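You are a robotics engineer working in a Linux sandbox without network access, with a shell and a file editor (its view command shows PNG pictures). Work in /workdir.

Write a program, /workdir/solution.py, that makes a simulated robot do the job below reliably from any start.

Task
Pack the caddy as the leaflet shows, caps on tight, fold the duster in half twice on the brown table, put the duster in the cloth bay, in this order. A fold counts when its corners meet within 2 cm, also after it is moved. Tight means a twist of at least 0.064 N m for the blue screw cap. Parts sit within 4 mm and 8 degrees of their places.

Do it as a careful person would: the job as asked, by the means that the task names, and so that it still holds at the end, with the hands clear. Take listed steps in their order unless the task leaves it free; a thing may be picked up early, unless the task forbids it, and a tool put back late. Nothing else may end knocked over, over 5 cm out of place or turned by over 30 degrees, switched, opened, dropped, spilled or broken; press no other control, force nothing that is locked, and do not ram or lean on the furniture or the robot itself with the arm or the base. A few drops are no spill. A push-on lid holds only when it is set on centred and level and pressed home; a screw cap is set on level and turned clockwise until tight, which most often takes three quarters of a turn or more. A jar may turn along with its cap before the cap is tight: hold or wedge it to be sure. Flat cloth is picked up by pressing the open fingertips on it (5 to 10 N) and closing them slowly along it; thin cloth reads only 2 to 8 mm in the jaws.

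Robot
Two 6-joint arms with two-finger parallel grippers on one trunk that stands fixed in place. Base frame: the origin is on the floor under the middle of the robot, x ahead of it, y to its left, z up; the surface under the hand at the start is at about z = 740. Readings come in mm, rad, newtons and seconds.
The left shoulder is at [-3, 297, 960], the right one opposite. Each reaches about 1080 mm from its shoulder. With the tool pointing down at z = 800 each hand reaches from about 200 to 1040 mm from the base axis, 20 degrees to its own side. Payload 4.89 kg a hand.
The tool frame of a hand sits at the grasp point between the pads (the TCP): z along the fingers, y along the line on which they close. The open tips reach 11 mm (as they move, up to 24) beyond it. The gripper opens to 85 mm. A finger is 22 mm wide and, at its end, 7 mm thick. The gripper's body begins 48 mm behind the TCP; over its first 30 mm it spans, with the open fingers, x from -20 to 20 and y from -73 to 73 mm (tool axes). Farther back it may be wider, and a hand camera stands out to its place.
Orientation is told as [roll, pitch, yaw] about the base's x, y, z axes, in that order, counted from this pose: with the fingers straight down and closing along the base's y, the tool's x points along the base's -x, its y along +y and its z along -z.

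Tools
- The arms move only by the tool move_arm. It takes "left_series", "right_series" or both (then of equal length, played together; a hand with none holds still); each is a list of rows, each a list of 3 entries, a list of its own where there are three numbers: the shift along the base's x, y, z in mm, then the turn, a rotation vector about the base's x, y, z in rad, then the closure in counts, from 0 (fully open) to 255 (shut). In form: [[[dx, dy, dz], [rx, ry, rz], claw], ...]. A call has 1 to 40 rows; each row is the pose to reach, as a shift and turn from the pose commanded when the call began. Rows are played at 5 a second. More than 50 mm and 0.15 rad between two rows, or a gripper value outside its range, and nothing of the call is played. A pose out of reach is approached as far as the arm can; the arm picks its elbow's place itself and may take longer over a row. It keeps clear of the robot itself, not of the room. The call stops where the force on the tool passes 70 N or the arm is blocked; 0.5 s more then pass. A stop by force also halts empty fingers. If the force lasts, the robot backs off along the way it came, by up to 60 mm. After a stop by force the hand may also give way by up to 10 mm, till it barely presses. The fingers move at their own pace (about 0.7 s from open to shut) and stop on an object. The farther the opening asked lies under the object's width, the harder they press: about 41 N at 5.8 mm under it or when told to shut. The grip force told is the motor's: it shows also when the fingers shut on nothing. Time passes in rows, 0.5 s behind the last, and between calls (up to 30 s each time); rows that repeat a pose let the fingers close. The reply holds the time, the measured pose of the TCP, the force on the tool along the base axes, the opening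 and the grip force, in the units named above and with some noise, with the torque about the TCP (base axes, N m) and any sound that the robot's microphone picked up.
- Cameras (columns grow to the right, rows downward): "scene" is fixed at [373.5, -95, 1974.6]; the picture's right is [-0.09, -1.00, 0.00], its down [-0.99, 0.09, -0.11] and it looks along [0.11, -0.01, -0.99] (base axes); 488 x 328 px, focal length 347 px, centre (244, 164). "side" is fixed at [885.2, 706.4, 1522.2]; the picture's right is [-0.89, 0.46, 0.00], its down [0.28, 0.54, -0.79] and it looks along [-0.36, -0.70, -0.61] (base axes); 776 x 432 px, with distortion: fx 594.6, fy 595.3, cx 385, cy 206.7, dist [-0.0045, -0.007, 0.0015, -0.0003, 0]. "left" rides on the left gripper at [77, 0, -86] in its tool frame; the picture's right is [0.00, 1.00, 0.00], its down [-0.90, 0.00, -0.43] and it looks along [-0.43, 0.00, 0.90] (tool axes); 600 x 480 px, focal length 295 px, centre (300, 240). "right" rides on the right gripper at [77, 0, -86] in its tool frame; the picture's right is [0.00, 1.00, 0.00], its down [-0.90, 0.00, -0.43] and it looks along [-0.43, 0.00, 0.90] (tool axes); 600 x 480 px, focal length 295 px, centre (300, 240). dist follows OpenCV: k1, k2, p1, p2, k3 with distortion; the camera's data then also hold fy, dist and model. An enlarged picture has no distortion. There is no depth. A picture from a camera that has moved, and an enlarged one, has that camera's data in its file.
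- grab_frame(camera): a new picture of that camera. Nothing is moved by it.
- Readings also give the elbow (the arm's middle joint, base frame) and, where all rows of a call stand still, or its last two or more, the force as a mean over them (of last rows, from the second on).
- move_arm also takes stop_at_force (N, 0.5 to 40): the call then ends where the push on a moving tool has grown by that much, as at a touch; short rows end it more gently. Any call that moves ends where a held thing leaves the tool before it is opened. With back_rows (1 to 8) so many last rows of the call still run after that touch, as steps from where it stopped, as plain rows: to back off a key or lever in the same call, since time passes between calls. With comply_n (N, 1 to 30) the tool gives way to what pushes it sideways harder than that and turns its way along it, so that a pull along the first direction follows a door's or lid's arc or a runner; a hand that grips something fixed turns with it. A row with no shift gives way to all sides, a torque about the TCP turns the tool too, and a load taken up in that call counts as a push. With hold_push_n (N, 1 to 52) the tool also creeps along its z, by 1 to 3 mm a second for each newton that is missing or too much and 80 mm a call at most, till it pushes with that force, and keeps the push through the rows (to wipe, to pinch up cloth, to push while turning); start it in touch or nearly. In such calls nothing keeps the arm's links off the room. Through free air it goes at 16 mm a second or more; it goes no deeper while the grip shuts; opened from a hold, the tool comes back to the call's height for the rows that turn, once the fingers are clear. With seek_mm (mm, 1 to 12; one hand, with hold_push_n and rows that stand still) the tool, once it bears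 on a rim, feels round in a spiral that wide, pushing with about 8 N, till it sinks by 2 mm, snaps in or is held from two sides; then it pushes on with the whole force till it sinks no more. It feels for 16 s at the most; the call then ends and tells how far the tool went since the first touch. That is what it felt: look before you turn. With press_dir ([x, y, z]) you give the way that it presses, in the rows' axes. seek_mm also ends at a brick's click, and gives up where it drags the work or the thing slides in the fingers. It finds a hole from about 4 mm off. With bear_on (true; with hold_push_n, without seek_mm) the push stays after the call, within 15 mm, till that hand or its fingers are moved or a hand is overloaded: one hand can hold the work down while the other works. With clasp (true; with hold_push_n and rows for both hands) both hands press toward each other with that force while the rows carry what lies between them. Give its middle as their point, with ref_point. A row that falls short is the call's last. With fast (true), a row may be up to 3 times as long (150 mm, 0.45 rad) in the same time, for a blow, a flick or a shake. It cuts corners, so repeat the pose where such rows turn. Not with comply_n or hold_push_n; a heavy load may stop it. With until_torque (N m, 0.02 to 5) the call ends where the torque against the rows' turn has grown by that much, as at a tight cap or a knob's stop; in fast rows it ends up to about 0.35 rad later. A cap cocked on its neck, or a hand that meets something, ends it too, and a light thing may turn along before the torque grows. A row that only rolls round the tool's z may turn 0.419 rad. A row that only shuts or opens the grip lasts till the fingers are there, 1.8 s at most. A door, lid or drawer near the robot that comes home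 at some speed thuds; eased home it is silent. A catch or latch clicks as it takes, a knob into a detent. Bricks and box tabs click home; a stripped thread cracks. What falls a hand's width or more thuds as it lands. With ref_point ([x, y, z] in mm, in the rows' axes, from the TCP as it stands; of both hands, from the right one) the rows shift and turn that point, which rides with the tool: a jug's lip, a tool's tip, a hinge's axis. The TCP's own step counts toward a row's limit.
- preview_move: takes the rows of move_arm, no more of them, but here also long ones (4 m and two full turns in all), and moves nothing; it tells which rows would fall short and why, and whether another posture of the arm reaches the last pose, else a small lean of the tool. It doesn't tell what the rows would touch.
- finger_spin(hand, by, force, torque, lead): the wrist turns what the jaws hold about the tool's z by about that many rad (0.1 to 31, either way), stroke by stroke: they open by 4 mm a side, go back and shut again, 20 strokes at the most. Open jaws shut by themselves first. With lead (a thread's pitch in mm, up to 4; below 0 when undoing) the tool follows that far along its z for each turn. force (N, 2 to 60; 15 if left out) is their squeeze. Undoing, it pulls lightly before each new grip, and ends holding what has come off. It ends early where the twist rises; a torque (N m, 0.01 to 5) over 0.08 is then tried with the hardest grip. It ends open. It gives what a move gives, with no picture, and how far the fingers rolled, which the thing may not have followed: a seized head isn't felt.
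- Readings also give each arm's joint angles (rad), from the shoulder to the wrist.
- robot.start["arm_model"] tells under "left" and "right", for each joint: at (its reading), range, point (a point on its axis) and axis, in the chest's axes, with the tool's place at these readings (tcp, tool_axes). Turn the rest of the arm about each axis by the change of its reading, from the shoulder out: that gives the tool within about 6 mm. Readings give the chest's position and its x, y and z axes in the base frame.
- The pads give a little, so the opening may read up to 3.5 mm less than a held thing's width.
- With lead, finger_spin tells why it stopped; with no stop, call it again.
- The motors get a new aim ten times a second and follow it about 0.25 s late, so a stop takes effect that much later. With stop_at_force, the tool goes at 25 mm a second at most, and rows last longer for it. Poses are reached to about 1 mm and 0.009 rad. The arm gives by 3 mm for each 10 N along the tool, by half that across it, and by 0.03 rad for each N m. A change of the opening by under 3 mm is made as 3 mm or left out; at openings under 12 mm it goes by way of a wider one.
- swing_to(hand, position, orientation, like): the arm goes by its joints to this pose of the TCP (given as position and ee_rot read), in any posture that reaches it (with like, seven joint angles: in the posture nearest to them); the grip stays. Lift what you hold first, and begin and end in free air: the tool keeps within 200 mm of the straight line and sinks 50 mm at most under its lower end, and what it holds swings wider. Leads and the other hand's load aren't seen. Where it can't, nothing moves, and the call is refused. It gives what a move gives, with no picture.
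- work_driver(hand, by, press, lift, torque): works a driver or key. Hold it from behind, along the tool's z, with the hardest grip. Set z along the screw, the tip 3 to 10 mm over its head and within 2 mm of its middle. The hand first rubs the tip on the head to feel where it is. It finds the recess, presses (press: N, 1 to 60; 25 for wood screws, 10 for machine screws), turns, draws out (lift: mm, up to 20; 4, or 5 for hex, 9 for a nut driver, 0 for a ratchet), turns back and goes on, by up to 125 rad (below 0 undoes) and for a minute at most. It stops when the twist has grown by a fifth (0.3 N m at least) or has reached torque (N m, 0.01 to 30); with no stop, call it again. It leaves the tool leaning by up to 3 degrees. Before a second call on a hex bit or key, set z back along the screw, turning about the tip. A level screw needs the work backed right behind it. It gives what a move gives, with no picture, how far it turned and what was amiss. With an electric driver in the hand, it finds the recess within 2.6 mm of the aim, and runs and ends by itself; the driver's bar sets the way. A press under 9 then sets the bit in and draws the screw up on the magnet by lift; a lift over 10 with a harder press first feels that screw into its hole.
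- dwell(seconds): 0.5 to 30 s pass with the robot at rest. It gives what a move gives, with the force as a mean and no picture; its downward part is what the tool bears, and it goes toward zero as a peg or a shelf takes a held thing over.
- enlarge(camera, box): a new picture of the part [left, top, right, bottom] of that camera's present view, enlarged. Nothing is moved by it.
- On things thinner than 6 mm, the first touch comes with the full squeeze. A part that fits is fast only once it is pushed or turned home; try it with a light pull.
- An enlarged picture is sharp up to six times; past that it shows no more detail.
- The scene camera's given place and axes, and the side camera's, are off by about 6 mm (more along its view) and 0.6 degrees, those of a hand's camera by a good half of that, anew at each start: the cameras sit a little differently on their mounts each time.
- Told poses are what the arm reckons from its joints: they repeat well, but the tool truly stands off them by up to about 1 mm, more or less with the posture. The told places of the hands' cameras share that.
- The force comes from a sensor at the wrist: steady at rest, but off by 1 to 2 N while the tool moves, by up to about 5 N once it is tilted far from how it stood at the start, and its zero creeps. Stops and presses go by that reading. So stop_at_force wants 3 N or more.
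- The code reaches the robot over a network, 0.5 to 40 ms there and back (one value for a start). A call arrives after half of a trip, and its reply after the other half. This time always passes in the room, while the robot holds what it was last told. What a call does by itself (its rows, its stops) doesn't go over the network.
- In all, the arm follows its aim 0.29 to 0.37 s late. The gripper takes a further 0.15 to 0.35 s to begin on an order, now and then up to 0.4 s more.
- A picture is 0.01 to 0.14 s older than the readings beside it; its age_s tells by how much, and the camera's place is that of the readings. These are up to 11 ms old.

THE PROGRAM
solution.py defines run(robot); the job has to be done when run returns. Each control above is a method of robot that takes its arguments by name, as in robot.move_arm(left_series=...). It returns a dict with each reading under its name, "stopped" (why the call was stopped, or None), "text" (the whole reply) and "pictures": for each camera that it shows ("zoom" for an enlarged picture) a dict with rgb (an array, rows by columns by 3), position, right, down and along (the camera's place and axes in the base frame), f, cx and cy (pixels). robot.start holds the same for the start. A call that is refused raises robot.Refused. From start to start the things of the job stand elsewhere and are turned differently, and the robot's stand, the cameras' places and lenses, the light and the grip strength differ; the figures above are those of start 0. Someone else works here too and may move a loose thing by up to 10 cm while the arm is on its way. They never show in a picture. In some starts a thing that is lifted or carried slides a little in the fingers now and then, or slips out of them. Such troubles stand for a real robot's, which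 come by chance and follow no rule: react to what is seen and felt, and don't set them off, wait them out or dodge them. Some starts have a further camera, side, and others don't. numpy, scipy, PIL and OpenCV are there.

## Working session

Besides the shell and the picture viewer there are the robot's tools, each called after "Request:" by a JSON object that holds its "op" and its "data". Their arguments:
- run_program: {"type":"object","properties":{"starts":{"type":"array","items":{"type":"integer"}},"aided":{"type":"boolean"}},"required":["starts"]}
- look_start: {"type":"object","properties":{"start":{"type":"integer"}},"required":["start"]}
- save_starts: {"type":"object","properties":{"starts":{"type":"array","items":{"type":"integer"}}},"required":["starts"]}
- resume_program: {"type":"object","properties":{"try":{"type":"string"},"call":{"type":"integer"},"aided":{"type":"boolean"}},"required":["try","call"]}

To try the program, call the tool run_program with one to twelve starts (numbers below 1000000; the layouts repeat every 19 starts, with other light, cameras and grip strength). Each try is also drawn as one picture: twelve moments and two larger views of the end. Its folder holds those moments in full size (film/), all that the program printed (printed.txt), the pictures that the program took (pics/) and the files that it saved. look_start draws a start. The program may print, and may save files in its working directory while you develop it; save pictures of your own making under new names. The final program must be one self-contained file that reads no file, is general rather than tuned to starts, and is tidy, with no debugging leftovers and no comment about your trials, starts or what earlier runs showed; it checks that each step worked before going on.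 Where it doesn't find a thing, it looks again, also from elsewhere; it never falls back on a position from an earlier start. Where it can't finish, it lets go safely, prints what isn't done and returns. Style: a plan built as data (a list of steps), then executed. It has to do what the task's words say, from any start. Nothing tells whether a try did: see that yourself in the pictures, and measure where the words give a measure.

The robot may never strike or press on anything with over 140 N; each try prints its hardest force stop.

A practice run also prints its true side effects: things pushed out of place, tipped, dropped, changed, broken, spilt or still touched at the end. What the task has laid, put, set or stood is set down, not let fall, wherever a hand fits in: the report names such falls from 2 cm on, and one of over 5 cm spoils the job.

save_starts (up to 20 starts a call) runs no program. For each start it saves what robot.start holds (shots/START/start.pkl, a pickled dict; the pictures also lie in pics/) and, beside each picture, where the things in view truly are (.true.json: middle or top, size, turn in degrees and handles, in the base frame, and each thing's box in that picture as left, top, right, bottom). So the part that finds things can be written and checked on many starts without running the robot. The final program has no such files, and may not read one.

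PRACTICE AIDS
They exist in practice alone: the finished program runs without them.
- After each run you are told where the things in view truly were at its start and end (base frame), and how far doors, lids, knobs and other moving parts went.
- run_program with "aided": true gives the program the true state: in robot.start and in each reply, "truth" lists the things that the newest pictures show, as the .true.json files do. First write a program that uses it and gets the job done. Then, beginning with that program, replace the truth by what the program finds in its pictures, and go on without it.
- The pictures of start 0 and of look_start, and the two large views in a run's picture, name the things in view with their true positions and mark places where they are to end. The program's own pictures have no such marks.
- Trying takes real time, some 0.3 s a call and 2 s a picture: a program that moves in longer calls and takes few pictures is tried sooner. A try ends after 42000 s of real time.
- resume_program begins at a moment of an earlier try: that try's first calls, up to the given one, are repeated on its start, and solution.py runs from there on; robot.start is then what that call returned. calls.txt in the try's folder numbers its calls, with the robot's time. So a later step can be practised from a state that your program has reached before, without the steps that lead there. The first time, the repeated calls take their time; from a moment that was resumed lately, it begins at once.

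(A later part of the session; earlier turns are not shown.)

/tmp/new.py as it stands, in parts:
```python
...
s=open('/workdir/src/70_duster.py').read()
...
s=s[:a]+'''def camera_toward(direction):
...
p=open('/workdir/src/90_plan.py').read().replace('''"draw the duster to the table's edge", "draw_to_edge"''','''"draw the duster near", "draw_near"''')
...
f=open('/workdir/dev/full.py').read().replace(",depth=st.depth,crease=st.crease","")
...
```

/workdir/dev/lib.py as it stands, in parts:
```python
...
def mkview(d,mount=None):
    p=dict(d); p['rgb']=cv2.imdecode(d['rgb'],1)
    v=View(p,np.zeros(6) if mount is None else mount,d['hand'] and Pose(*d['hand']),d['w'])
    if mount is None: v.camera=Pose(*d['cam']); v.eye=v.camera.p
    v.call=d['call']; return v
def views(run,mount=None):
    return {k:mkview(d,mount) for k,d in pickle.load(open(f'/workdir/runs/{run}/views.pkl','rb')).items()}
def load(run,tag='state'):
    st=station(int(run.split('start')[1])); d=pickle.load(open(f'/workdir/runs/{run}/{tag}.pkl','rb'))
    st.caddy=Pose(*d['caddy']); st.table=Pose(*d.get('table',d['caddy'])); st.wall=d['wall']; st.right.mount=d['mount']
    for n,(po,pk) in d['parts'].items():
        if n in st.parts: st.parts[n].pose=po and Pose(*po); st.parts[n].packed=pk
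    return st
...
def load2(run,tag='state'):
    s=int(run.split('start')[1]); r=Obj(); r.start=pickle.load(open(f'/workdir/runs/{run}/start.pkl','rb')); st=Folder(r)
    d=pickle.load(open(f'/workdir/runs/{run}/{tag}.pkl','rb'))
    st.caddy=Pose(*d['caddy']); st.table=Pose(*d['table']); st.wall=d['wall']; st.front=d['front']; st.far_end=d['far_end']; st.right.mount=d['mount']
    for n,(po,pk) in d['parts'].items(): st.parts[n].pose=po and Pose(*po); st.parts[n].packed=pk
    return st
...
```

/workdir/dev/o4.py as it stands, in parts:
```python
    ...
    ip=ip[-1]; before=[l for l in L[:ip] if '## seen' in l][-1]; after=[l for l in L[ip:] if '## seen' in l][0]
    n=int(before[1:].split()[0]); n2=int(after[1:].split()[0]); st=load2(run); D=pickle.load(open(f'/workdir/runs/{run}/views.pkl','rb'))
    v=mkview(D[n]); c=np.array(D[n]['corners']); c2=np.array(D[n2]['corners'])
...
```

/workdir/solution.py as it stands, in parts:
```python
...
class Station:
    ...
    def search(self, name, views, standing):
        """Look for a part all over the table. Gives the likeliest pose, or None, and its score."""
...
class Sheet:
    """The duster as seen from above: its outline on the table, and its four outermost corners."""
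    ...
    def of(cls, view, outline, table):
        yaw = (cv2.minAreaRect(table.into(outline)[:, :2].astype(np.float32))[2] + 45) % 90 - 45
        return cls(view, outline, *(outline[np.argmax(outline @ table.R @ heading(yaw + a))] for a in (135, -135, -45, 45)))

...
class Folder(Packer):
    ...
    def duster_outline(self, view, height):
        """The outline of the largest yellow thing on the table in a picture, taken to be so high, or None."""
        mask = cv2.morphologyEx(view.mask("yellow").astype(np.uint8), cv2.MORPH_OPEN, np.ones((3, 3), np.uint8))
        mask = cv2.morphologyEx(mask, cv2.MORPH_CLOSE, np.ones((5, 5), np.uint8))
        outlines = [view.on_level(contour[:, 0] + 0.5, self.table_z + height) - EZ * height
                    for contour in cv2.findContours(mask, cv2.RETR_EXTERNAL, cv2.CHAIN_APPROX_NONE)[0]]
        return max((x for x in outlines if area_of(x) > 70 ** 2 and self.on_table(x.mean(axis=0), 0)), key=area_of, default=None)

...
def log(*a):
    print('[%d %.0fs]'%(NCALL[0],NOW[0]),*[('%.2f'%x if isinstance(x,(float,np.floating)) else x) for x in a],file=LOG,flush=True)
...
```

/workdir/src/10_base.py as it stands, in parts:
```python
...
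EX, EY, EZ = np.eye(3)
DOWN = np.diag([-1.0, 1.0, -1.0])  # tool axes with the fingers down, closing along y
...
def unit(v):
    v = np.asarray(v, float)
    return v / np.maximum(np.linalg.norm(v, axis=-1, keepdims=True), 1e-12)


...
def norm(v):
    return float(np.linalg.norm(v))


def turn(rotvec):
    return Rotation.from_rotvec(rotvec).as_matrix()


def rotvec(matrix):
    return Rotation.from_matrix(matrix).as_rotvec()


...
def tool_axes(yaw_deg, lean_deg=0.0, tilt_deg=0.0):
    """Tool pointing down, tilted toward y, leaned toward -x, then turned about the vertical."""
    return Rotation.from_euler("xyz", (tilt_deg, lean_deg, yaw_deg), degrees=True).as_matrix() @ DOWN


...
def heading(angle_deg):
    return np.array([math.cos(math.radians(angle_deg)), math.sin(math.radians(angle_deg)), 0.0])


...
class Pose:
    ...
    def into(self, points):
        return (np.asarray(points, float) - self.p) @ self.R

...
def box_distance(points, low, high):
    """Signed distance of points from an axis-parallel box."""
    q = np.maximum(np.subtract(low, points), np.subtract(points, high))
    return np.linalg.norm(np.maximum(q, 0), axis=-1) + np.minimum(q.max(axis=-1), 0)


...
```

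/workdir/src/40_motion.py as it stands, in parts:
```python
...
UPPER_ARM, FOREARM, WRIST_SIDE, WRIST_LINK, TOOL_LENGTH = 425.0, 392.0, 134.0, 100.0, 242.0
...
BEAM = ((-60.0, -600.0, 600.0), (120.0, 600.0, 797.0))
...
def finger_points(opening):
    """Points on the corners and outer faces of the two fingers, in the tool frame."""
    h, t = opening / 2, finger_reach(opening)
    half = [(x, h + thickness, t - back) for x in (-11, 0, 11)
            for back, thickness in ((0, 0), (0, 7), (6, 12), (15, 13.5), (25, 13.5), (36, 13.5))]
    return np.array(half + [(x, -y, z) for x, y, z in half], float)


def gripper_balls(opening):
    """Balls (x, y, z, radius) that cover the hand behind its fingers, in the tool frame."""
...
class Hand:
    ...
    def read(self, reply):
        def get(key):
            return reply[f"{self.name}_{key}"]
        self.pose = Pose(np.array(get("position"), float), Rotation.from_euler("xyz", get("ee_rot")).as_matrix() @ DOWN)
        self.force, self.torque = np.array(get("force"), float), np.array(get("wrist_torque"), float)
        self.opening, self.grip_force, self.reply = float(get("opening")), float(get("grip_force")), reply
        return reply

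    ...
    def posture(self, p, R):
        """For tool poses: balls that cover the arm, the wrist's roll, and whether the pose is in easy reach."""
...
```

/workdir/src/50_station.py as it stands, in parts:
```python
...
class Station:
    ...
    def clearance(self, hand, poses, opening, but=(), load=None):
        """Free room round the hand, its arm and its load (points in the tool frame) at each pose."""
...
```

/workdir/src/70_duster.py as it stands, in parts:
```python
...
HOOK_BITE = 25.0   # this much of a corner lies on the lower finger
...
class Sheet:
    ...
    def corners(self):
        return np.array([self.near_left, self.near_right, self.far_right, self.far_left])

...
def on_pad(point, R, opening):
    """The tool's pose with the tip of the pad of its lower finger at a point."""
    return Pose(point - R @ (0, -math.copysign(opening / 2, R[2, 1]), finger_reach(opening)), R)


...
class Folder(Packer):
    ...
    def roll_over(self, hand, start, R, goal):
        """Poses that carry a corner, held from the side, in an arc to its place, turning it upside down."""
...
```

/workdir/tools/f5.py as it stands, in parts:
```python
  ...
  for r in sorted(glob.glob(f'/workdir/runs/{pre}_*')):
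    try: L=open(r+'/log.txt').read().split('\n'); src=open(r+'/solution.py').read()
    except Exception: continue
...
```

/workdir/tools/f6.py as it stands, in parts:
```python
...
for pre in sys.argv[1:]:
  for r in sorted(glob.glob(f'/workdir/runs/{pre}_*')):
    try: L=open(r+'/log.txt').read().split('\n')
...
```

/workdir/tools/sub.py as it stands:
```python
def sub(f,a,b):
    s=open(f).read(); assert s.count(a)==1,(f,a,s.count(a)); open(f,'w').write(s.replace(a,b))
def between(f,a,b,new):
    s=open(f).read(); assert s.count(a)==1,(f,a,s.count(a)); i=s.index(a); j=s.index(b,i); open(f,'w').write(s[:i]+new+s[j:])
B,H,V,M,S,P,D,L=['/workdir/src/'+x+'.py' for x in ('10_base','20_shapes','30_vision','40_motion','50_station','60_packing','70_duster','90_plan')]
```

View /workdir/view/a.png

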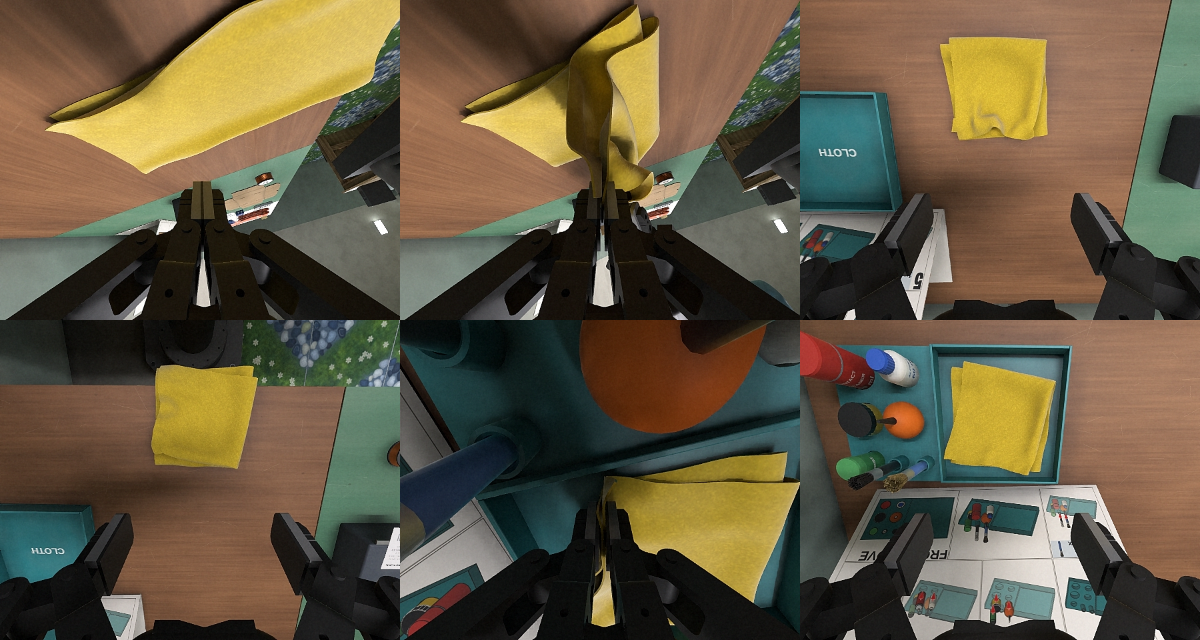

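```bash
cd /workdir; cat > dev/g7.py <<'E'
exec(open('/workdir/dev/lib.py').read())
st=load2('059_start64','state_316'); h=st.right
print(st.table.p,st.front,st.far_end,st.lane,h.base)
def why(h,p,R):
    z=R[:,2]; wrist=p-TOOL_LENGTH*z; d=wrist-h.base; across=max(np.hypot(d[0],d[1]),WRIST_SIDE+1)
    pan=np.arctan2(d[1],d[0])-h.inward*np.arcsin(WRIST_SIDE/across); ahead=np.array([np.cos(pan),np.sin(pan),0]); left=np.cross(EZ,ahead)
    link=unit(np.cross(z,left)); corner=wrist-WRIST_LINK*link; fe=corner-(WRIST_SIDE-7)*h.inward*left
    r,hh=(fe-h.base)@ahead,fe[2]-h.base[2]; c=h.posture(p[None],R[None])[0][0]
    close=np.vstack([c[:8],[p-b*z for b in(120,180,242)]])
    return 'r%4d sp%4d zl%.2f col%4d beam%4d'%(r,np.hypot(r,hh),abs(z@left),box_distance(close,h.base-160*EZ,h.base+10*EZ).min(),box_distance(close,*BEAM).min())
for y in (-70,-30,20,70,120):
    for tilt,yaw,lean in ((30,0,0),(40,0,0),(50,0,0),(40,10,0),(40,0,10),(50,0,10),(50,0,25),(50,20,0)):
        R=tool_axes(yaw,lean,tilt); po=on_pad(np.array([280.,y,722]),R,60)
        print(y,tilt,yaw,lean,why(h,po.p,R),h.posture(po.p[None],R[None])[2][0])
E
python dev/g7.py
```

```text
[ 608.86 -359.74  739.65] -315.0 630.0 360.38524302058323 [  60.1 -420.2  960. ]
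-70 30 0 0 r 204 sp 205 zl0.46 col 204 beam 159 True
-70 40 0 0 r 172 sp 177 zl0.62 col 172 beam 138 True
-70 50 0 0 r 144 sp 158 zl0.76 col 145 beam 116 False
-70 40 10 0 r 192 sp 194 zl0.64 col 192 beam 162 True
-70 40 0 10 r 201 sp 203 zl0.66 col 202 beam 169 True
-70 50 0 10 r 173 sp 180 zl0.77 col 174 beam 147 True
-70 50 0 25 r 222 sp 225 zl0.79 col 223 beam 193 True
-70 50 20 0 r 209 sp 210 zl0.75 col 209 beam 186 True
-30 30 0 0 r 238 sp 240 zl0.43 col 239 beam 157 True
-30 40 0 0 r 206 sp 212 zl0.59 col 207 beam 133 False
-30 50 0 0 r 178 sp 196 zl0.73 col 179 beam 107 False
-30 40 10 0 r 223 sp 226 zl0.63 col 223 beam 157 True
-30 40 0 10 r 231 sp 233 zl0.65 col 231 beam 164 True
-30 50 0 10 r 201 sp 211 zl0.77 col 201 beam 138 True
-30 50 0 25 r 242 sp 247 zl0.81 col 242 beam 182 True
-30 50 20 0 r 232 sp 235 zl0.76 col 232 beam 176 True
20 30 0 0 r 283 sp 285 zl0.40 col 284 beam 157 True
20 40 0 0 r 251 sp 258 zl0.55 col 252 beam 132 False
20 50 0 0 r 224 sp 243 zl0.69 col 225 beam 106 False
20 40 10 0 r 265 sp 269 zl0.60 col 265 beam 154 True
20 40 0 10 r 271 sp 275 zl0.63 col 272 beam 162 True
20 50 0 10 r 241 sp 255 zl0.75 col 242 beam 133 False
20 50 0 25 r 273 sp 282 zl0.81 col 274 beam 174 True
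20 50 20 0 r 267 sp 272 zl0.76 col 267 beam 169 True
70 30 0 0 r 330 sp 331 zl0.37 col 330 beam 158 True
70 40 0 0 r 298 sp 305 zl0.50 col 298 beam 133 False
70 50 0 0 r 272 sp 290 zl0.64 col 272 beam 109 False
70 40 10 0 r 310 sp 314 zl0.58 col 310 beam 154 True
70 40 0 10 r 315 sp 320 zl0.60 col 315 beam 162 True
70 50 0 10 r 286 sp 301 zl0.71 col 286 beam 135 True
70 50 0 25 r 312 sp 323 zl0.80 col 312 beam 172 True
70 50 20 0 r 307 sp 314 zl0.75 col 307 beam 166 True
120 30 0 0 r 377 sp 379 zl0.34 col 377 beam 160 True
120 40 0 0 r 345 sp 352 zl0.46 col 346 beam 135 True
120 50 0 0 r 320 sp 338 zl0.59 col 320 beam 113 False
120 40 10 0 r 356 sp 360 zl0.55 col 356 beam 156 True
120 40 0 10 r 360 sp 365 zl0.58 col 360 beam 163 True
120 50 0 10 r 332 sp 347 zl0.68 col 333 beam 139 True
120 50 0 25 r 354 sp 367 zl0.79 col 354 beam 174 True
120 50 20 0 r 350 sp 359 zl0.74 col 351 beam 167 True
```

```bash
cd /workdir; cat > dev/g8.py <<'E'
exec(open('/workdir/dev/lib.py').read())
import sys
def opts(st,hand,hem,suits=None):
    inward=hand.inward; out_=[]
    for tilt,yaw,lean in itertools.product((30,35,40,45,50),(0,3,6,10),(0,3,6,10)):
        R, depth = st.table.R @ tool_axes(inward * yaw, lean, inward * tilt), HOOK_BITE * math.cos(math.radians(tilt))
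        opening = min(85.0, (depth + 22) / abs(R[2, 1]))
        tool, fingers = on_pad(np.zeros(3), st.table.R.T @ R, opening), finger_points(opening)
        balls = np.vstack([np.c_[fingers, np.zeros(len(fingers))], gripper_balls(opening)])
        for out in np.arange(10,22,.5):
            if (box_distance(tool.out(balls[:, :3]), (out, -999, -999), (999, 999, depth)) - balls[:, 3]).min() > 1.5: break
        under = HOOK_BITE * math.sin(math.radians(tilt)) + 2
        tips = st.table.out([(st.front - out, hem + inward * v, z) for v, z in ((-18, 50), (-18, -depth), (under, -depth), (HOOK_BITE + 2, 1.5 + 0.2 * lean))])
        ok=''
        for roll in (-180,0):
            R2=R @ turn(EZ * inward * math.radians(roll))
            poses = [on_pad(tip, R2, opening) for tip in tips] + [on_pad(tips[-1], R2, 4)]
            e=hand.posture(np.array([p.p for p in poses]), np.array([R2] * len(poses)))[2].all()
            c=st.clearance(hand,st.roll_over(hand,tips[-1],R2,tips[-1]+st.table.R@(295,0,12)),4.0).min() if e else -99
            ok+=('E' if e else '-')+('S' if c>4 else '-')+' '
        out_.append((tilt,yaw,lean,out,ok))
    return out_
st=load2('059_start64','state_316')
a=opts(st,st.right,276); b=opts(st,st.left,440); c=opts(st,st.right,322)
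for x,y,z in zip(a,b,c):
    if 'E' in x[4]+y[4]+z[4] and x[0]>30 and x[3]<17: print(x[:4],'R',x[4],'L',y[4],'final',z[4])
E
python dev/g8.py
```

```text
(35, 0, 0, np.float64(16.5)) R E- E-  L ES E-  final ES E- 
```

```bash
cd /workdir; sed -i 's/and x\[3\]<17: print(x\[:4\]/and x[1]+x[2]<=10 and x[1]!=10 and x[2]!=10: print(*x[:4]/; s/x\[0\]>30/x[0] in (30,35,40,45)/' dev/g8.py; python dev/g8.py | head -40; grep -h '] hook ' runs/059_start6[02]/log.txt | cut -c1-120
```

```text
30 0 0 13.0 R E- E-  L ES E-  final ES E- 
30 0 3 14.0 R E- E-  L ES E-  final ES E- 
30 0 6 18.0 R E- E-  L ES E-  final ES E- 
30 3 0 14.0 R E- E-  L ES E-  final ES E- 
30 3 3 16.0 R E- E-  L ES E-  final ES E- 
30 3 6 20.0 R E- E-  L ES E-  final ES E- 
30 6 0 15.0 R E- E-  L ES E-  final ES E- 
30 6 3 18.0 R E- E-  L ES E-  final ES E- 
35 0 0 16.5 R E- E-  L ES E-  final ES E- 
35 0 3 18.5 R E- E-  L ES E-  final ES E- 
35 0 6 21.0 R E- E-  L ES E-  final ES E- 
35 3 0 18.5 R E- E-  L ES E-  final ES E- 
35 3 3 21.0 R E- E-  L ES E-  final ES E- 
35 3 6 21.5 R E- E-  L ES E-  final ES E- 
35 6 0 20.5 R E- E-  L ES E-  final ES E- 
35 6 3 21.5 R E- E-  L ES E-  final ES E- 
40 0 3 20.5 R -- --  L -- --  final ES E- 
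40 0 6 21.5 R E- E-  L ES E-  final ES E- 
40 3 3 21.5 R -- E-  L -- E-  final ES E- 
40 3 6 21.5 R -- E-  L -- E-  final ES E- 
40 6 0 21.5 R -- --  L -- E-  final ES E- 
40 6 3 21.5 R -- E-  L -- E-  final ES E- 
45 3 6 21.5 R -- --  L -- E-  final ES E- 
45 6 3 21.5 R -- --  L -- --  final ES E- 
[396 868s] hook 330.41 z [ 0.13  0.75 -0.64] x [ 0.98 -0.17 -0.  ] 49.70 [-329.    351.56  -16.07]
[402 890s] hook 493.24 z [ 0.13 -0.75 -0.64] x [ 0.98  0.17 -0.  ] 49.70 [-329.    472.09  -16.07]
[430 970s] hook 366.91 z [ 0.13  0.75 -0.64] x [-0.98  0.17  0.  ] 49.70 [-329.    388.06  -16.07]
[340 750s] hook 326.86 z [ 0.11  0.63 -0.77] x [ 0.99 -0.17 -0.  ] 64.02 [-328.    344.93  -19.15]
[346 771s] hook 491.51 z [ 0.11 -0.63 -0.77] x [ 0.98  0.18 -0.  ] 64.02 [-328.    473.44  -19.15]
[373 848s] hook 370.95 z [ 0.11  0.63 -0.77] x [-0.99  0.17 -0.  ] 64.02 [-328.    389.02  -19.15]
```

```bash
cd /workdir; cat dev/o4.py; cat > dev/o5.py <<'E'
exec(open('/workdir/dev/lib.py').read())
import re
rows=[]
for pre in sys.argv[1:]:
  for r in sorted(glob.glob(f'/workdir/runs/{pre}_*')):
    run=r.split('/')[-1]; L=open(r+'/log.txt').read().split('\n')
    I=[i for i,l in enumerate(L) if 'pinched' in l]
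    if not I: continue
    i=I[0]; n=lambda l:int(l[1:].split()[0]); b=[l for l in L[:i] if '## seen' in l]; a=[l for l in L[i:] if '## seen' in l][0]
    V=pickle.load(open(r+'/views.pkl','rb')); st=load2(run); vb=mkview(V[n(b[-1])]); cb=np.array(V[n(b[-1])]['corners']); ca=np.array(V[n(a)]['corners'])
    sh=Sheet.of(vb,st.duster_outline(vb,1.0),st.table); e=(sh.corners-cb)[:,:2]
    u=unit((cb[2]+cb[3]-cb[0]-cb[1])*(1,1,0)); w=unit((cb[0]+cb[3]-cb[1]-cb[2])*(1,1,0)); F=np.c_[np.cross(w,EZ),w]
    R_,L_=(ca[2]-ca[1])@F,(ca[3]-ca[0])@F; m=re.search(r'FIRST_FOLD_SHORT = \(([^)]*)\)',open(r+'/solution.py').read()); s=eval(m.group(1)) if m else (42,60)
    k=L_[0]-R_[0]+(s[1]-s[0]-18); f=lambda v:','.join('%3d'%round(x) for x in v)
    rows.append((int(run.split('start')[1])%19,'%s k%3d x%d slid%d shear%5.1f yaw%5.1f c1 %s | e %s | drag R %s L %s | %s'%(run.replace('start',''),k,st.table.p[0],len(b)-2,u@w*323,math.degrees(math.atan2(-w[0],w[1])),f(cb[1,:2]),' '.join(f(x) for x in e),f((ca[1]-cb[1])@F),f((ca[0]-cb[0])@F),L[i].split('pinched')[1])))
for a,b in sorted(rows): print('L%2d'%a,b)
E
python dev/o5.py 057 059
```

```text
exec(open('/workdir/dev/lib.py').read())
import re
rows=[]
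for run in sorted(glob.glob('/workdir/runs/057_*')+glob.glob('/workdir/runs/049_*')):
    run=run.split('/')[-1]; L=open(f'/workdir/runs/{run}/log.txt').read().split('\n')
    ip=[i for i,l in enumerate(L) if 'pinched' in l]
    if not ip: continue
    ip=ip[-1]; before=[l for l in L[:ip] if '## seen' in l][-1]; after=[l for l in L[ip:] if '## seen' in l][0]
    n=int(before[1:].split()[0]); n2=int(after[1:].split()[0]); st=load2(run); D=pickle.load(open(f'/workdir/runs/{run}/views.pkl','rb'))
    v=mkview(D[n]); c=np.array(D[n]['corners']); c2=np.array(D[n2]['corners'])
    sh=Sheet.of(v,st.duster_outline(v,1.0),st.table); inset=62
    across=unit(sh.far_left-sh.far_right); way=np.cross(EZ,across)
    e=[sh.edge(p,-way) for p in (sh.far_left-inset*across,sh.far_right+inset*across)]
    pl=[sh.edge(p-4*across,way) for p in (sh.near_left-inset*across,sh.near_right+inset*across)]
    def off(p,a,b): return float((p-a)[:2]@unit(np.cross(EZ,a-b))[:2])
    eo=[-off(p,c[3],c[2]) for p in e]; po=[off(p,c[0],c[1]) for p in pl]
    ta=unit(c[0]-c[1]); tw=np.cross(ta,EZ)
    R=(c2[2]-c2[1]); Lf=(c2[3]-c2[0]); a2=unit((c2[0]-c2[1])*(1,1,0)); w2=np.cross(a2,EZ)
    nsl=sum('## seen' in l for l in L[:ip])
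    print(run,'lay',int(run.split('start')[1])%19,'n',nsl,'yaw %.1f'%math.degrees(math.atan2(-ta[0],ta[1])),'shear %.1f'%((c[2]-c[1])@ta),'len %.0f %.0f'%((c[3]-c[0])@tw,(c[2]-c[1])@tw),'far',np.round(eo,1),'near',np.round(po,1),'w',L[ip].split('pinched')[1],'moved',np.round([(c2[0]-c[0])@tw,(c2[1]-c[1])@tw]),'-> L %.0f R %.0f L-R %.0f'%(Lf@w2,R@w2,(Lf-R)@w2),'y',np.round([Lf@a2,R@a2]), 'mid',sh.middle[:2].round())
L 0 059_57 k  8 x709 slid1 shear -6.5 yaw -0.2 c1 400,-81 | e   1,  2   1,  0   2,  0   4, -1 | drag R   8,  0 L   8,  1 |  2.30 2.10
L 1 057_39 k  7 x659 slid1 shear -7.5 yaw  0.7 c1 355,-82 | e   1,  1  -1,  1  -1, -2   3, -2 | drag R   6,  0 L   8,  1 |  2.40 2.70
L 1 059_58 k  7 x659 slid1 shear -6.5 yaw  0.5 c1 354,-82 | e   3,  1   1,  1   0, -1   3, -1 | drag R   6,  1 L   6,  1 |  2.90 2.90
L 2 057_21 k  6 x609 slid1 shear -7.0 yaw  0.4 c1 301,-84 | e   2,  1  -1,  3  -2,  0   2,  0 | drag R   4,  0 L   5, -1 |  2.90 3.20
L 2 059_40 k  3 x608 slid1 shear -6.5 yaw  0.4 c1 301,-83 | e   0, -2   3, -1   2,  2  -1,  0 | drag R   6,  2 L   7,  1 |  2.30 2.30
L 2 059_59 k 10 x609 slid1 shear -6.0 yaw  0.4 c1 303,-84 | e  -1,  0   0,  0   1,  0   1, -1 | drag R   6,  0 L   4, -1 |  2.90 2.90
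L 3 057_22 k 15 x759 slid1 shear -7.0 yaw -0.2 c1 452,-133 | e   1,  3  -1,  3   2, -1   4, -1 | drag R   7,  0 L   6, -1 |  2.20 1.90
L 3 057_41 k 13 x759 slid1 shear -6.5 yaw -0.4 c1 451,-131 | e   2,  1   0,  2  -2, -1   1, -3 | drag R   8, -1 L   6,  0 |  2.40 2.70
L 3 059_60 k  7 x758 slid1 shear -7.0 yaw  0.2 c1 451,-131 | e   2,  2   0,  2  -2,  1   1,  0 | drag R   4,  0 L   5,  0 |  2.70 2.70
L 3 059_79 k 13 x759 slid1 shear -6.5 yaw -0.5 c1 449,-132 | e   2,  0   0,  2   0, -1   2, -2 | drag R   7, -1 L   6, -1 |  2.40 2.40
L 5 057_43 k  2 x658 slid1 shear -6.5 yaw  0.7 c1 353,-133 | e  -1, -1   2,  0   0,  2  -1,  1 | drag R   5,  0 L   5,  0 |  2.90 2.90
L 5 059_62 k  0 x659 slid1 shear -6.0 yaw  0.2 c1 351,-131 | e  -2,  0   1, -1   1,  2   0,  2 | drag R   5,  1 L   6,  1 |  2.70 2.70
L 6 057_44 k  7 x758 slid1 shear -6.5 yaw -0.0 c1 449,-133 | e   1,  0   0,  1  -1, -1   1, -2 | drag R   5,  0 L   6,  1 |  2.80 2.80
L 7 057_26 k  0 x608 slid1 shear -6.5 yaw  0.6 c1 303,-82 | e  -1, -1   1, -1   1,  1  -3,  1 | drag R   6,  1 L   7,  1 |  2.50 2.50
L 7 059_45 k -2 x608 slid1 shear -6.0 yaw  0.4 c1 302,-86 | e  -2, -2   2, -3   1,  1  -2,  0 | drag R   6,  1 L   5, -1 |  2.80 2.80
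L 7 059_64 k -3 x608 slid1 shear -5.5 yaw  0.5 c1 301,-82 | e  -2, -2   2,  0   1,  3  -3,  0 | drag R   5,  1 L   6,  2 |  3.10 2.30
L 8 057_27 k  7 x758 slid1 shear -6.5 yaw -0.1 c1 453,-134 | e   0,  1   0,  0   2,  2   1, -1 | drag R   6, -1 L   6, -1 |  2.40 2.40
L 8 059_46 k 11 x758 slid1 shear -6.5 yaw -0.1 c1 452,-131 | e   0,  1  -1,  2   0,  0   0,  1 | drag R   7, -1 L   6, -1 |  2.50 2.50
L10 057_29 k  4 x608 slid1 shear -6.5 yaw -0.7 c1 297,-181 | e  -1,  0   3,  0   1,  4  -2,  1 | drag R   5,  2 L   6,  1 |  4.10 2.80
L10 059_48 k  4 x608 slid1 shear -6.5 yaw -0.3 c1 300,-180 | e  -2,  0   2, -1  -1,  1  -3,  2 | drag R   5, -1 L   4, -1 |  3.30 4.10
L12 057_31 k  2 x757 slid1 shear -6.5 yaw  0.4 c1 453,-234 | e  -3,  0   1, -2   0,  1  -2,  2 | drag R   6, -2 L -10, -1 |  4.10 3.10
L16 057_35 k  0 x609 slid1 shear -6.5 yaw -0.4 c1 300,-132 | e   0, -1   2,  1   2,  3  -1,  2 | drag R   5,  0 L   6,  1 |  2.50 2.50
L16 059_54 k 11 x607 slid1 shear -7.0 yaw -0.1 c1 301,-133 | e  -1, -1   0, -1   1,  0  -3,  1 | drag R   7, -1 L   6, -1 |  2.90 2.90
L17 057_55 k  3 x708 slid1 shear -6.0 yaw  0.3 c1 403,-184 | e  -1,  2   1,  0   1,  3   1,  0 | drag R   5,  1 L   6,  1 |  4.40 2.90
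```

```bash
cd /workdir; sed -n '/^def edge_matches/,/^def colour_match/p' src/30_vision.py | head -70; cat > dev/o6.py <<'E'
exec(open('/workdir/dev/lib.py').read())
rows=[]
for pre in sys.argv[1:]:
  for r in sorted(glob.glob(f'/workdir/runs/{pre}_*')):
    run=r.split('/')[-1]; L=open(r+'/log.txt').read().split('\n')
    n=lambda l:int(l[1:].split()[0]); b=[l for l in L if '## seen' in l and '3d 46' in l]
    V=pickle.load(open(r+'/views.pkl','rb')); st=load2(run); out=[]
    for l in (b[0],b[-1]):
      for mount in (None,np.zeros(6)):
        vb=mkview(V[n(l)],mount); cb=np.array(V[n(l)]['corners'])
        sh=Sheet.of(vb,st.duster_outline(vb,1.0),st.table); a=(sh.corners-sh.middle)[:,:2]; c=(cb-cb.mean(0))[:,:2]
        out.append(math.degrees((c[:,0]*a[:,1]-c[:,1]*a[:,0]).sum()/(c*a).sum()))
    rows.append((int(run.split('start')[1])%19,'%s table yaw %5.2f mount %s rot err cal/raw %s'%(run,math.degrees(rotvec(st.table.R)[2]),st.right.mount.round(1),np.round(out,2))))
for a,b in sorted(rows): print('L%2d'%a,b)
E
python dev/o6.py 057 059
```

```text
def edge_matches(view, shape, pose):
    """Points of a fitted shape (own frame), the pixels of their edges, and the edges' normals."""
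    points, tangents = visible_contour(view, shape, pose, ())
    edges = Edges(view, points, tangents, np.zeros((1, 6)), pose.p, 3)
    offsets, found = edges.nearest(2.5)
    pixels = edges.pixels + offsets[:, None] * edges.normals
    return pose.into(points)[found], pixels[found], edges.normals[found]


def calibrate(matches, caddy, deck_z=None):
    """Solve for the camera's mount and the caddy's pose from the caddy's edges as matched in several views."""
    def caddy_at(x):
        return Pose(caddy.p + x[6:9], turn(EZ * x[9] / MOUNT_ARM) @ caddy.R)

    def residuals(x):
        pose, result = caddy_at(x), [0.3 * x[:6]]
        for view, points, pixels, normals in matches:
            view.remount(x[:6])
            result.append(((view.project(pose.out(points)) - pixels) * normals).sum(axis=1))
        if deck_z is not None:
            result.append(np.full(200, 3 * (pose.p[2] + CADDY.DECK_Z - deck_z)))
        return np.concatenate(result)

    x = least_squares(residuals, np.zeros(10)).x
    solution = least_squares(residuals, x, loss="soft_l1", f_scale=0.5)
    return solution.x[:6], caddy_at(solution.x), float(np.median(np.abs(solution.fun)))
L 0 059_start57 table yaw  0.04 mount [-4.4  1.  -1.4  1.4  1.7 -0.5] rot err cal/raw [-0.13 -0.33 -0.14 -0.32]
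L 1 057_start39 table yaw -0.01 mount [ 1.3 -0.  -2.7  0.1 -1.2  0.6] rot err cal/raw [-0.48 -0.35 -0.53 -0.4 ]
L 1 059_start58 table yaw -0.05 mount [ 1.1 -2.6 -6.6 -0.6 -0.3  2.7] rot err cal/raw [-0.58 -0.06 -0.45  0.07]
L 2 057_start21 table yaw  0.20 mount [-0.   2.3  1.8  1.1  1.9  0.5] rot err cal/raw [-0.55 -0.5  -0.42 -0.37]
L 2 059_start40 table yaw  0.02 mount [-1.2  2.   0.6  0.4  0.1 -1.3] rot err cal/raw [-0.61 -0.86  0.49  0.24]
L 2 059_start59 table yaw  0.07 mount [ 1.7 -0.9 -6.   2.8 -0.3 -0.7] rot err cal/raw [-0.22 -0.32  0.   -0.1 ]
L 3 057_start22 table yaw  0.01 mount [-2.4  0.2 -2.9 -1.  -0.2  1.1] rot err cal/raw [ 0.37  0.59 -0.52 -0.3 ]
L 3 057_start41 table yaw -0.01 mount [ 2.3  2.7 -2.6  0.4 -3.   1.1] rot err cal/raw [ 0.36  0.68 -0.51 -0.24]
L 3 059_start60 table yaw  0.03 mount [-3.8  2.5  8.2 -0.7  1.3 -0.7] rot err cal/raw [-0.54 -0.71 -0.33 -0.49]
L 3 059_start79 table yaw  0.00 mount [-1.1 -1.5 -5.4  0.2  0.9  0.3] rot err cal/raw [ 0.33  0.37 -0.46 -0.42]
L 5 057_start43 table yaw  0.04 mount [ 0.3 -0.   0.2 -0.4  1.   0.5] rot err cal/raw [-0.44 -0.36  0.34  0.42]
L 5 059_start62 table yaw  0.13 mount [ 3.6  4.9 10.3  0.4 -1.5 -0.8] rot err cal/raw [0.13 0.05 0.49 0.37]
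L 6 057_start44 table yaw -0.04 mount [ 1.5 -0.4 -4.3  1.8  0.5  0.6] rot err cal/raw [ 0.23  0.32 -0.33 -0.23]
L 7 057_start26 table yaw  0.15 mount [ 1.8  0.2  2.5 -0.9 -0.9 -1.5] rot err cal/raw [-0.28 -0.54  0.45  0.19]
L 7 059_start45 table yaw  0.15 mount [ 1.5 -1.3 -2.9  0.4  0.6 -1.4] rot err cal/raw [-0.49 -0.78  0.64  0.35]
L 7 059_start64 table yaw  0.12 mount [-1.5  0.9  1.1  0.9  0.7  0. ] rot err cal/raw [-0.38 -0.4   0.66  0.64]
L 8 057_start27 table yaw  0.09 mount [-0.1  0.5 -6.6  2.4 -0.3  1.4] rot err cal/raw [0.35 0.62 0.12 0.4 ]
L 8 059_start46 table yaw  0.22 mount [ 1.4  0.5 -0.1  1.9 -2.3 -2.4] rot err cal/raw [-0.04 -0.31 -0.15 -0.55]
L10 057_start29 table yaw  0.02 mount [ 0.8  1.2  0.8 -1.   1.  -0.6] rot err cal/raw [0.3  0.16 0.53 0.39]
L10 059_start48 table yaw  0.03 mount [-0.8 -0.1 -0.5  0.1 -0.7  0.7] rot err cal/raw [0.42 0.57 0.36 0.52]
L12 057_start31 table yaw  0.15 mount [ 2.3  1.2 -0.6  1.1 -0.7 -0.8] rot err cal/raw [-0.25 -0.39  0.5   0.36]
L16 057_start35 table yaw -0.02 mount [ 2.  -1.9  3.4  0.2 -0.3 -0.8] rot err cal/raw [0.26 0.11 0.44 0.3 ]
L16 059_start54 table yaw  0.07 mount [ 2.3  0.9 -4.2 -2.   0.6 -0.6] rot err cal/raw [0.16 0.03 0.37 0.24]
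L17 057_start55 table yaw  0.17 mount [ 5.8  0.5 -3.7  0.4  0.1 -1.6] rot err cal/raw [ 0.16 -0.13  0.07 -0.22]
```

```bash
cd /workdir; cat > dev/o7.py <<'E'
exec(open('/workdir/dev/lib.py').read())
rows=[]
for pre in sys.argv[1:]:
  for r in sorted(glob.glob(f'/workdir/runs/{pre}_*')):
    run=r.split('/')[-1]; L=open(r+'/log.txt').read().split('\n')
    n=lambda l:int(l[1:].split()[0]); b=[l for l in L if '## seen' in l and '3d 46' in l]
    V=pickle.load(open(r+'/views.pkl','rb')); st=load2(run)
    for l in (b[0],b[-1]):
        vb=mkview(V[n(l)]); cb=np.array(V[n(l)]['corners'])
        o=st.duster_outline(vb,1.0); sh=Sheet.of(vb,o,st.table); a=(sh.corners-sh.middle)[:,:2]; c=(cb-cb.mean(0))[:,:2]
        rot=math.degrees((c[:,0]*a[:,1]-c[:,1]*a[:,0]).sum()/(c*a).sum()); ed=[]
        for i in range(4):
            p,q=cb[i,:2],cb[(i+1)%4,:2]; t=unit(q-p); nn=np.array([t[1],-t[0]]); s=(o[:,:2]-p)@t; d=(o[:,:2]-p)@nn; m=(s>15)&(s<308)&(abs(d)<8)
            ed.append(-math.degrees(np.polyfit(s[m],d[m],1)[0]))
        e=Rotation.from_matrix(vb.hand.R@DOWN.T).as_euler('xyz',degrees=True)
        rows.append((round(e[2]),'%s %s hand %s rot %5.2f edges %s'%(run.replace('start',''),'first' if l==b[0] else 'last ',np.round(np.r_[vb.hand.p,e]).astype(int),rot,np.round(ed,1))))
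for a,b in sorted(rows): print(b)
E
python dev/o7.py 059
```

```text
059_40 first hand [ 572   40 1120    0   20  -35] rot -0.61 edges [-0.2 -0.6 -0.6 -0.6]
059_45 first hand [ 596   45 1120    0   20  -35] rot -0.49 edges [-0.1 -0.3 -0.4 -0.3]
059_46 last  hand [ 663   -7 1090    0   20  -35] rot -0.15 edges [ 0.  -0.4 -0.2 -0.5]
059_58 first hand [ 622   54 1120    0   20  -35] rot -0.58 edges [-0.2 -0.8 -0.7 -0.8]
059_58 last  hand [ 564   41 1090    0   20  -35] rot -0.45 edges [-0.2 -0.7 -0.6 -0.7]
059_60 first hand [ 653   31 1149    0    8  -35] rot -0.54 edges [ 0.1 -0.9 -0.5 -0.6]
059_60 last  hand [ 661   -8 1089    0   20  -35] rot -0.33 edges [-0.1 -0.4 -0.6 -0.6]
059_64 first hand [ 584   53 1120    0   20  -35] rot -0.38 edges [ 0.  -0.5 -0.5 -0.4]
059_79 last  hand [ 661  -10 1091    0   20  -35] rot -0.46 edges [-0.1 -0.7 -0.5 -0.5]
059_46 first hand [ 646  -16 1120    0   -5    0] rot -0.04 edges [-0.1 -0.8 -0.3 -0.6]
059_57 first hand [ 571   81 1119    0   -5    0] rot -0.13 edges [ 0.1 -1.  -0.4 -0.7]
059_57 last  hand [ 624   76 1149    0    8    0] rot -0.14 edges [-0.1 -0.7 -0.4 -0.6]
059_59 first hand [ 611   70 1149    0    8    0] rot -0.22 edges [ 0.  -0.7 -0.5 -0.5]
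059_59 last  hand [ 524   75 1119    0    8    0] rot  0.00 edges [ 0.1 -0.7 -0.3 -0.6]
059_62 first hand [ 588   51 1180    0    8    0] rot  0.13 edges [-0.1 -0.6 -0.4 -0.4]
059_40 last  hand [ 512  111 1089    0   20   35] rot  0.49 edges [-0.  -0.6 -0.5 -0.3]
059_45 last  hand [ 511  109 1090    0   20   35] rot  0.64 edges [ 0.  -0.6 -0.4 -0.2]
059_48 first hand [ 604   17 1119    0   20   35] rot  0.42 edges [-0.  -0.7 -0.5 -0.5]
059_48 last  hand [ 511   12 1090    0   20   35] rot  0.36 edges [-0.1 -0.6 -0.5 -0.5]
059_54 first hand [ 565   68 1120    0   20   35] rot  0.16 edges [-0.2 -0.6 -0.5 -0.3]
059_54 last  hand [ 510   60 1089    0   20   35] rot  0.37 edges [-0.2 -0.6 -0.4 -0.3]
059_62 last  hand [ 562   63 1089    0   20   35] rot  0.49 edges [-0.1 -0.6 -0.4 -0.5]
059_64 last  hand [ 511  111 1089    0   20   35] rot  0.66 edges [ 0.  -0.5 -0.4 -0.5]
059_79 first hand [ 663  -14 1121    0    8   35] rot  0.33 edges [-0.1 -0.8 -0.5 -0.3]
```

```bash
cd /workdir; python - <<'E'
exec(open('/workdir/tools/sub.py').read())
between(D,'        return cls(view, outline, *(outline[np.argmax','\n    @property\n    def corners','''        frame, corners = Pose(table.p, table.R @ turn(EZ * math.radians(yaw))), []
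        for signs in ((-1, 1, 1), (-1, -1, 1), (1, -1, 1), (1, 1, 1)):
            points = frame.into(outline) * signs
            tip = points[np.argmax(points.sum(axis=1))]  # a picture rounds it off, so take the two edges beside it
            corners.append(frame.out(points[np.linalg.norm(points - tip, axis=1) < 20].max(axis=0) * signs))
        return cls(view, outline, *corners)
''')
E
cat > dev/o8.py <<'E'
exec(open('/workdir/dev/lib.py').read())
G={}
for pre in sys.argv[1:]:
  for r in sorted(glob.glob(f'/workdir/runs/{pre}_*')):
    run=r.split('/')[-1]; L=open(r+'/log.txt').read().split('\n')
    n=lambda l:int(l[1:].split()[0]); V=pickle.load(open(r+'/views.pkl','rb')); st=load2(run)
    b=[l for l in L if '## seen' in l and '3d 46' in l]
    for l in (b[0],b[-1]):
        vb=mkview(V[n(l)]); cb=np.array(V[n(l)]['corners']); sh=Sheet.of(vb,st.duster_outline(vb,1.0),st.table)
        if abs(cb[0,0]-cb[1,0])>12: continue
        e=(sh.corners-cb)[:,:2]; y=round(Rotation.from_matrix(vb.hand.R@DOWN.T).as_euler('xyz',degrees=True)[2]/35)
        G.setdefault(('open',y),[]).append((e-e.mean(0)).ravel())
    I=[i for i,l in enumerate(L) if '] hook ' in l]
    if not I: continue
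    l=[l for l in L[:I[0]] if '## seen' in l][-1]; vb=mkview(V[n(l)]); c=np.array(V[n(l)]['corners']); sh=Sheet.of(vb,st.duster_outline(vb,4),st.table)
    G.setdefault(('strip vs bound',0),[]).append(np.r_[(sh.near_right-c[[0,3]].min(0))[:2],(sh.far_right-np.r_[c[[1,2],0].max(),c[[1,2],1].min(),0])[:2]])
    G.setdefault(('strip vs mean',0),[]).append(np.r_[(sh.near_right-c[[0,3]].mean(0))[:2],(sh.far_right-c[[1,2]].mean(0))[:2]])
for k,v in sorted(G.items()): print(k,len(v),np.mean(v,0).round(1),np.std(v,0).round(1))
E
python dev/o8.py 049 057 059
```

```text
('open', -1) 20 [-2.2  1.8 -2.7 -1.5  1.9 -1.7  3.   1.4] [0.5 0.5 0.7 0.6 0.7 0.6 0.5 0.6]
('open', 0) 8 [-2.1  1.9 -2.2 -1.7  1.9 -2.1  2.3  1.8] [0.3 0.3 0.3 0.3 0.3 0.3 0.7 0.6]
('open', 1) 17 [-2.   1.6 -2.4 -1.3  1.8 -1.6  2.6  1.3] [0.5 0.4 0.4 0.4 0.5 0.4 0.3 0.5]
('strip vs bound', 0) 36 [ 0.4 -2.1  3.2 -2.1] [1.1 1.6 1.7 1.5]
('strip vs mean', 0) 36 [-3.1 -3.5  4.7 -4. ] [1.5 1.2 1.5 2.2]
```

```bash
cd /workdir; cat > dev/o9.py <<'E'
exec(open('/workdir/dev/lib.py').read())
import re
num=lambda s:[float(x) for x in re.findall(r'-?\d+\.?\d*',s)]
def old(view,outline,table):
    yaw = (cv2.minAreaRect(table.into(outline)[:, :2].astype(np.float32))[2] + 45) % 90 - 45
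    return Sheet(view, outline, *(outline[np.argmax(outline @ table.R @ heading(yaw + a))] for a in (135, -135, -45, 45)))
G={}
for pre in sys.argv[1:]:
  for r in sorted(glob.glob(f'/workdir/runs/{pre}_*')):
    run=r.split('/')[-1]; L=open(r+'/log.txt').read().split('\n')
    n=lambda l:int(l[1:].split()[0]); V=pickle.load(open(r+'/views.pkl','rb')); st=load2(run)
    I=[i for i,l in enumerate(L) if '] hook ' in l]
    if not I: continue
    for tag,i in (('strip',I[0]),('square',I[-1])):
      if tag=='square' and len(I)<3: continue
      l=[l for l in L[:i] if '## seen' in l][-1]; vb=mkview(V[n(l)]); c=np.array(V[n(l)]['corners']); o=st.duster_outline(vb,4)
      for name,sh in (('old',old(vb,o,st.table)),('new',Sheet.of(vb,o,st.table))):
        if tag=='strip':
            off=(c[[0,3]].mean(0)-sh.near_right)*(-1,1,0); G.setdefault(('land',name),[]).append((sh.far_right+off-c[[1,2]].mean(0))[:2])
        G.setdefault((tag,name),[]).append([sh.near_right[0]-c[:,0].min(),sh.near_left[0]-c[:,0].min(),norm(sh.ahead),norm(sh.leftward)])
for k,v in sorted(G.items()): print(k,len(v),np.mean(v,0).round(1),np.std(v,0).round(1))
E
python dev/o9.py 049 057 059
```

```text
('land', 'new') 36 [ 1.6 -0.5] [1.8 2.7]
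('land', 'old') 36 [ 2.1 -0.8] [2.2 2.3]
('square', 'new') 36 [ -0.8  -0.2 204.4 162.3] [ 1.3  2.2 66.9  2. ]
('square', 'old') 36 [  1.6   1.6 200.8 157.3] [ 1.6  2.2 67.3  2.9]
('strip', 'new') 36 [  0.4  -1.1 329.2 163.3] [1.1 1.8 1.4 0.9]
('strip', 'old') 36 [  1.8   1.4 326.2 159.5] [1.3 2.  1.8 1.1]
```

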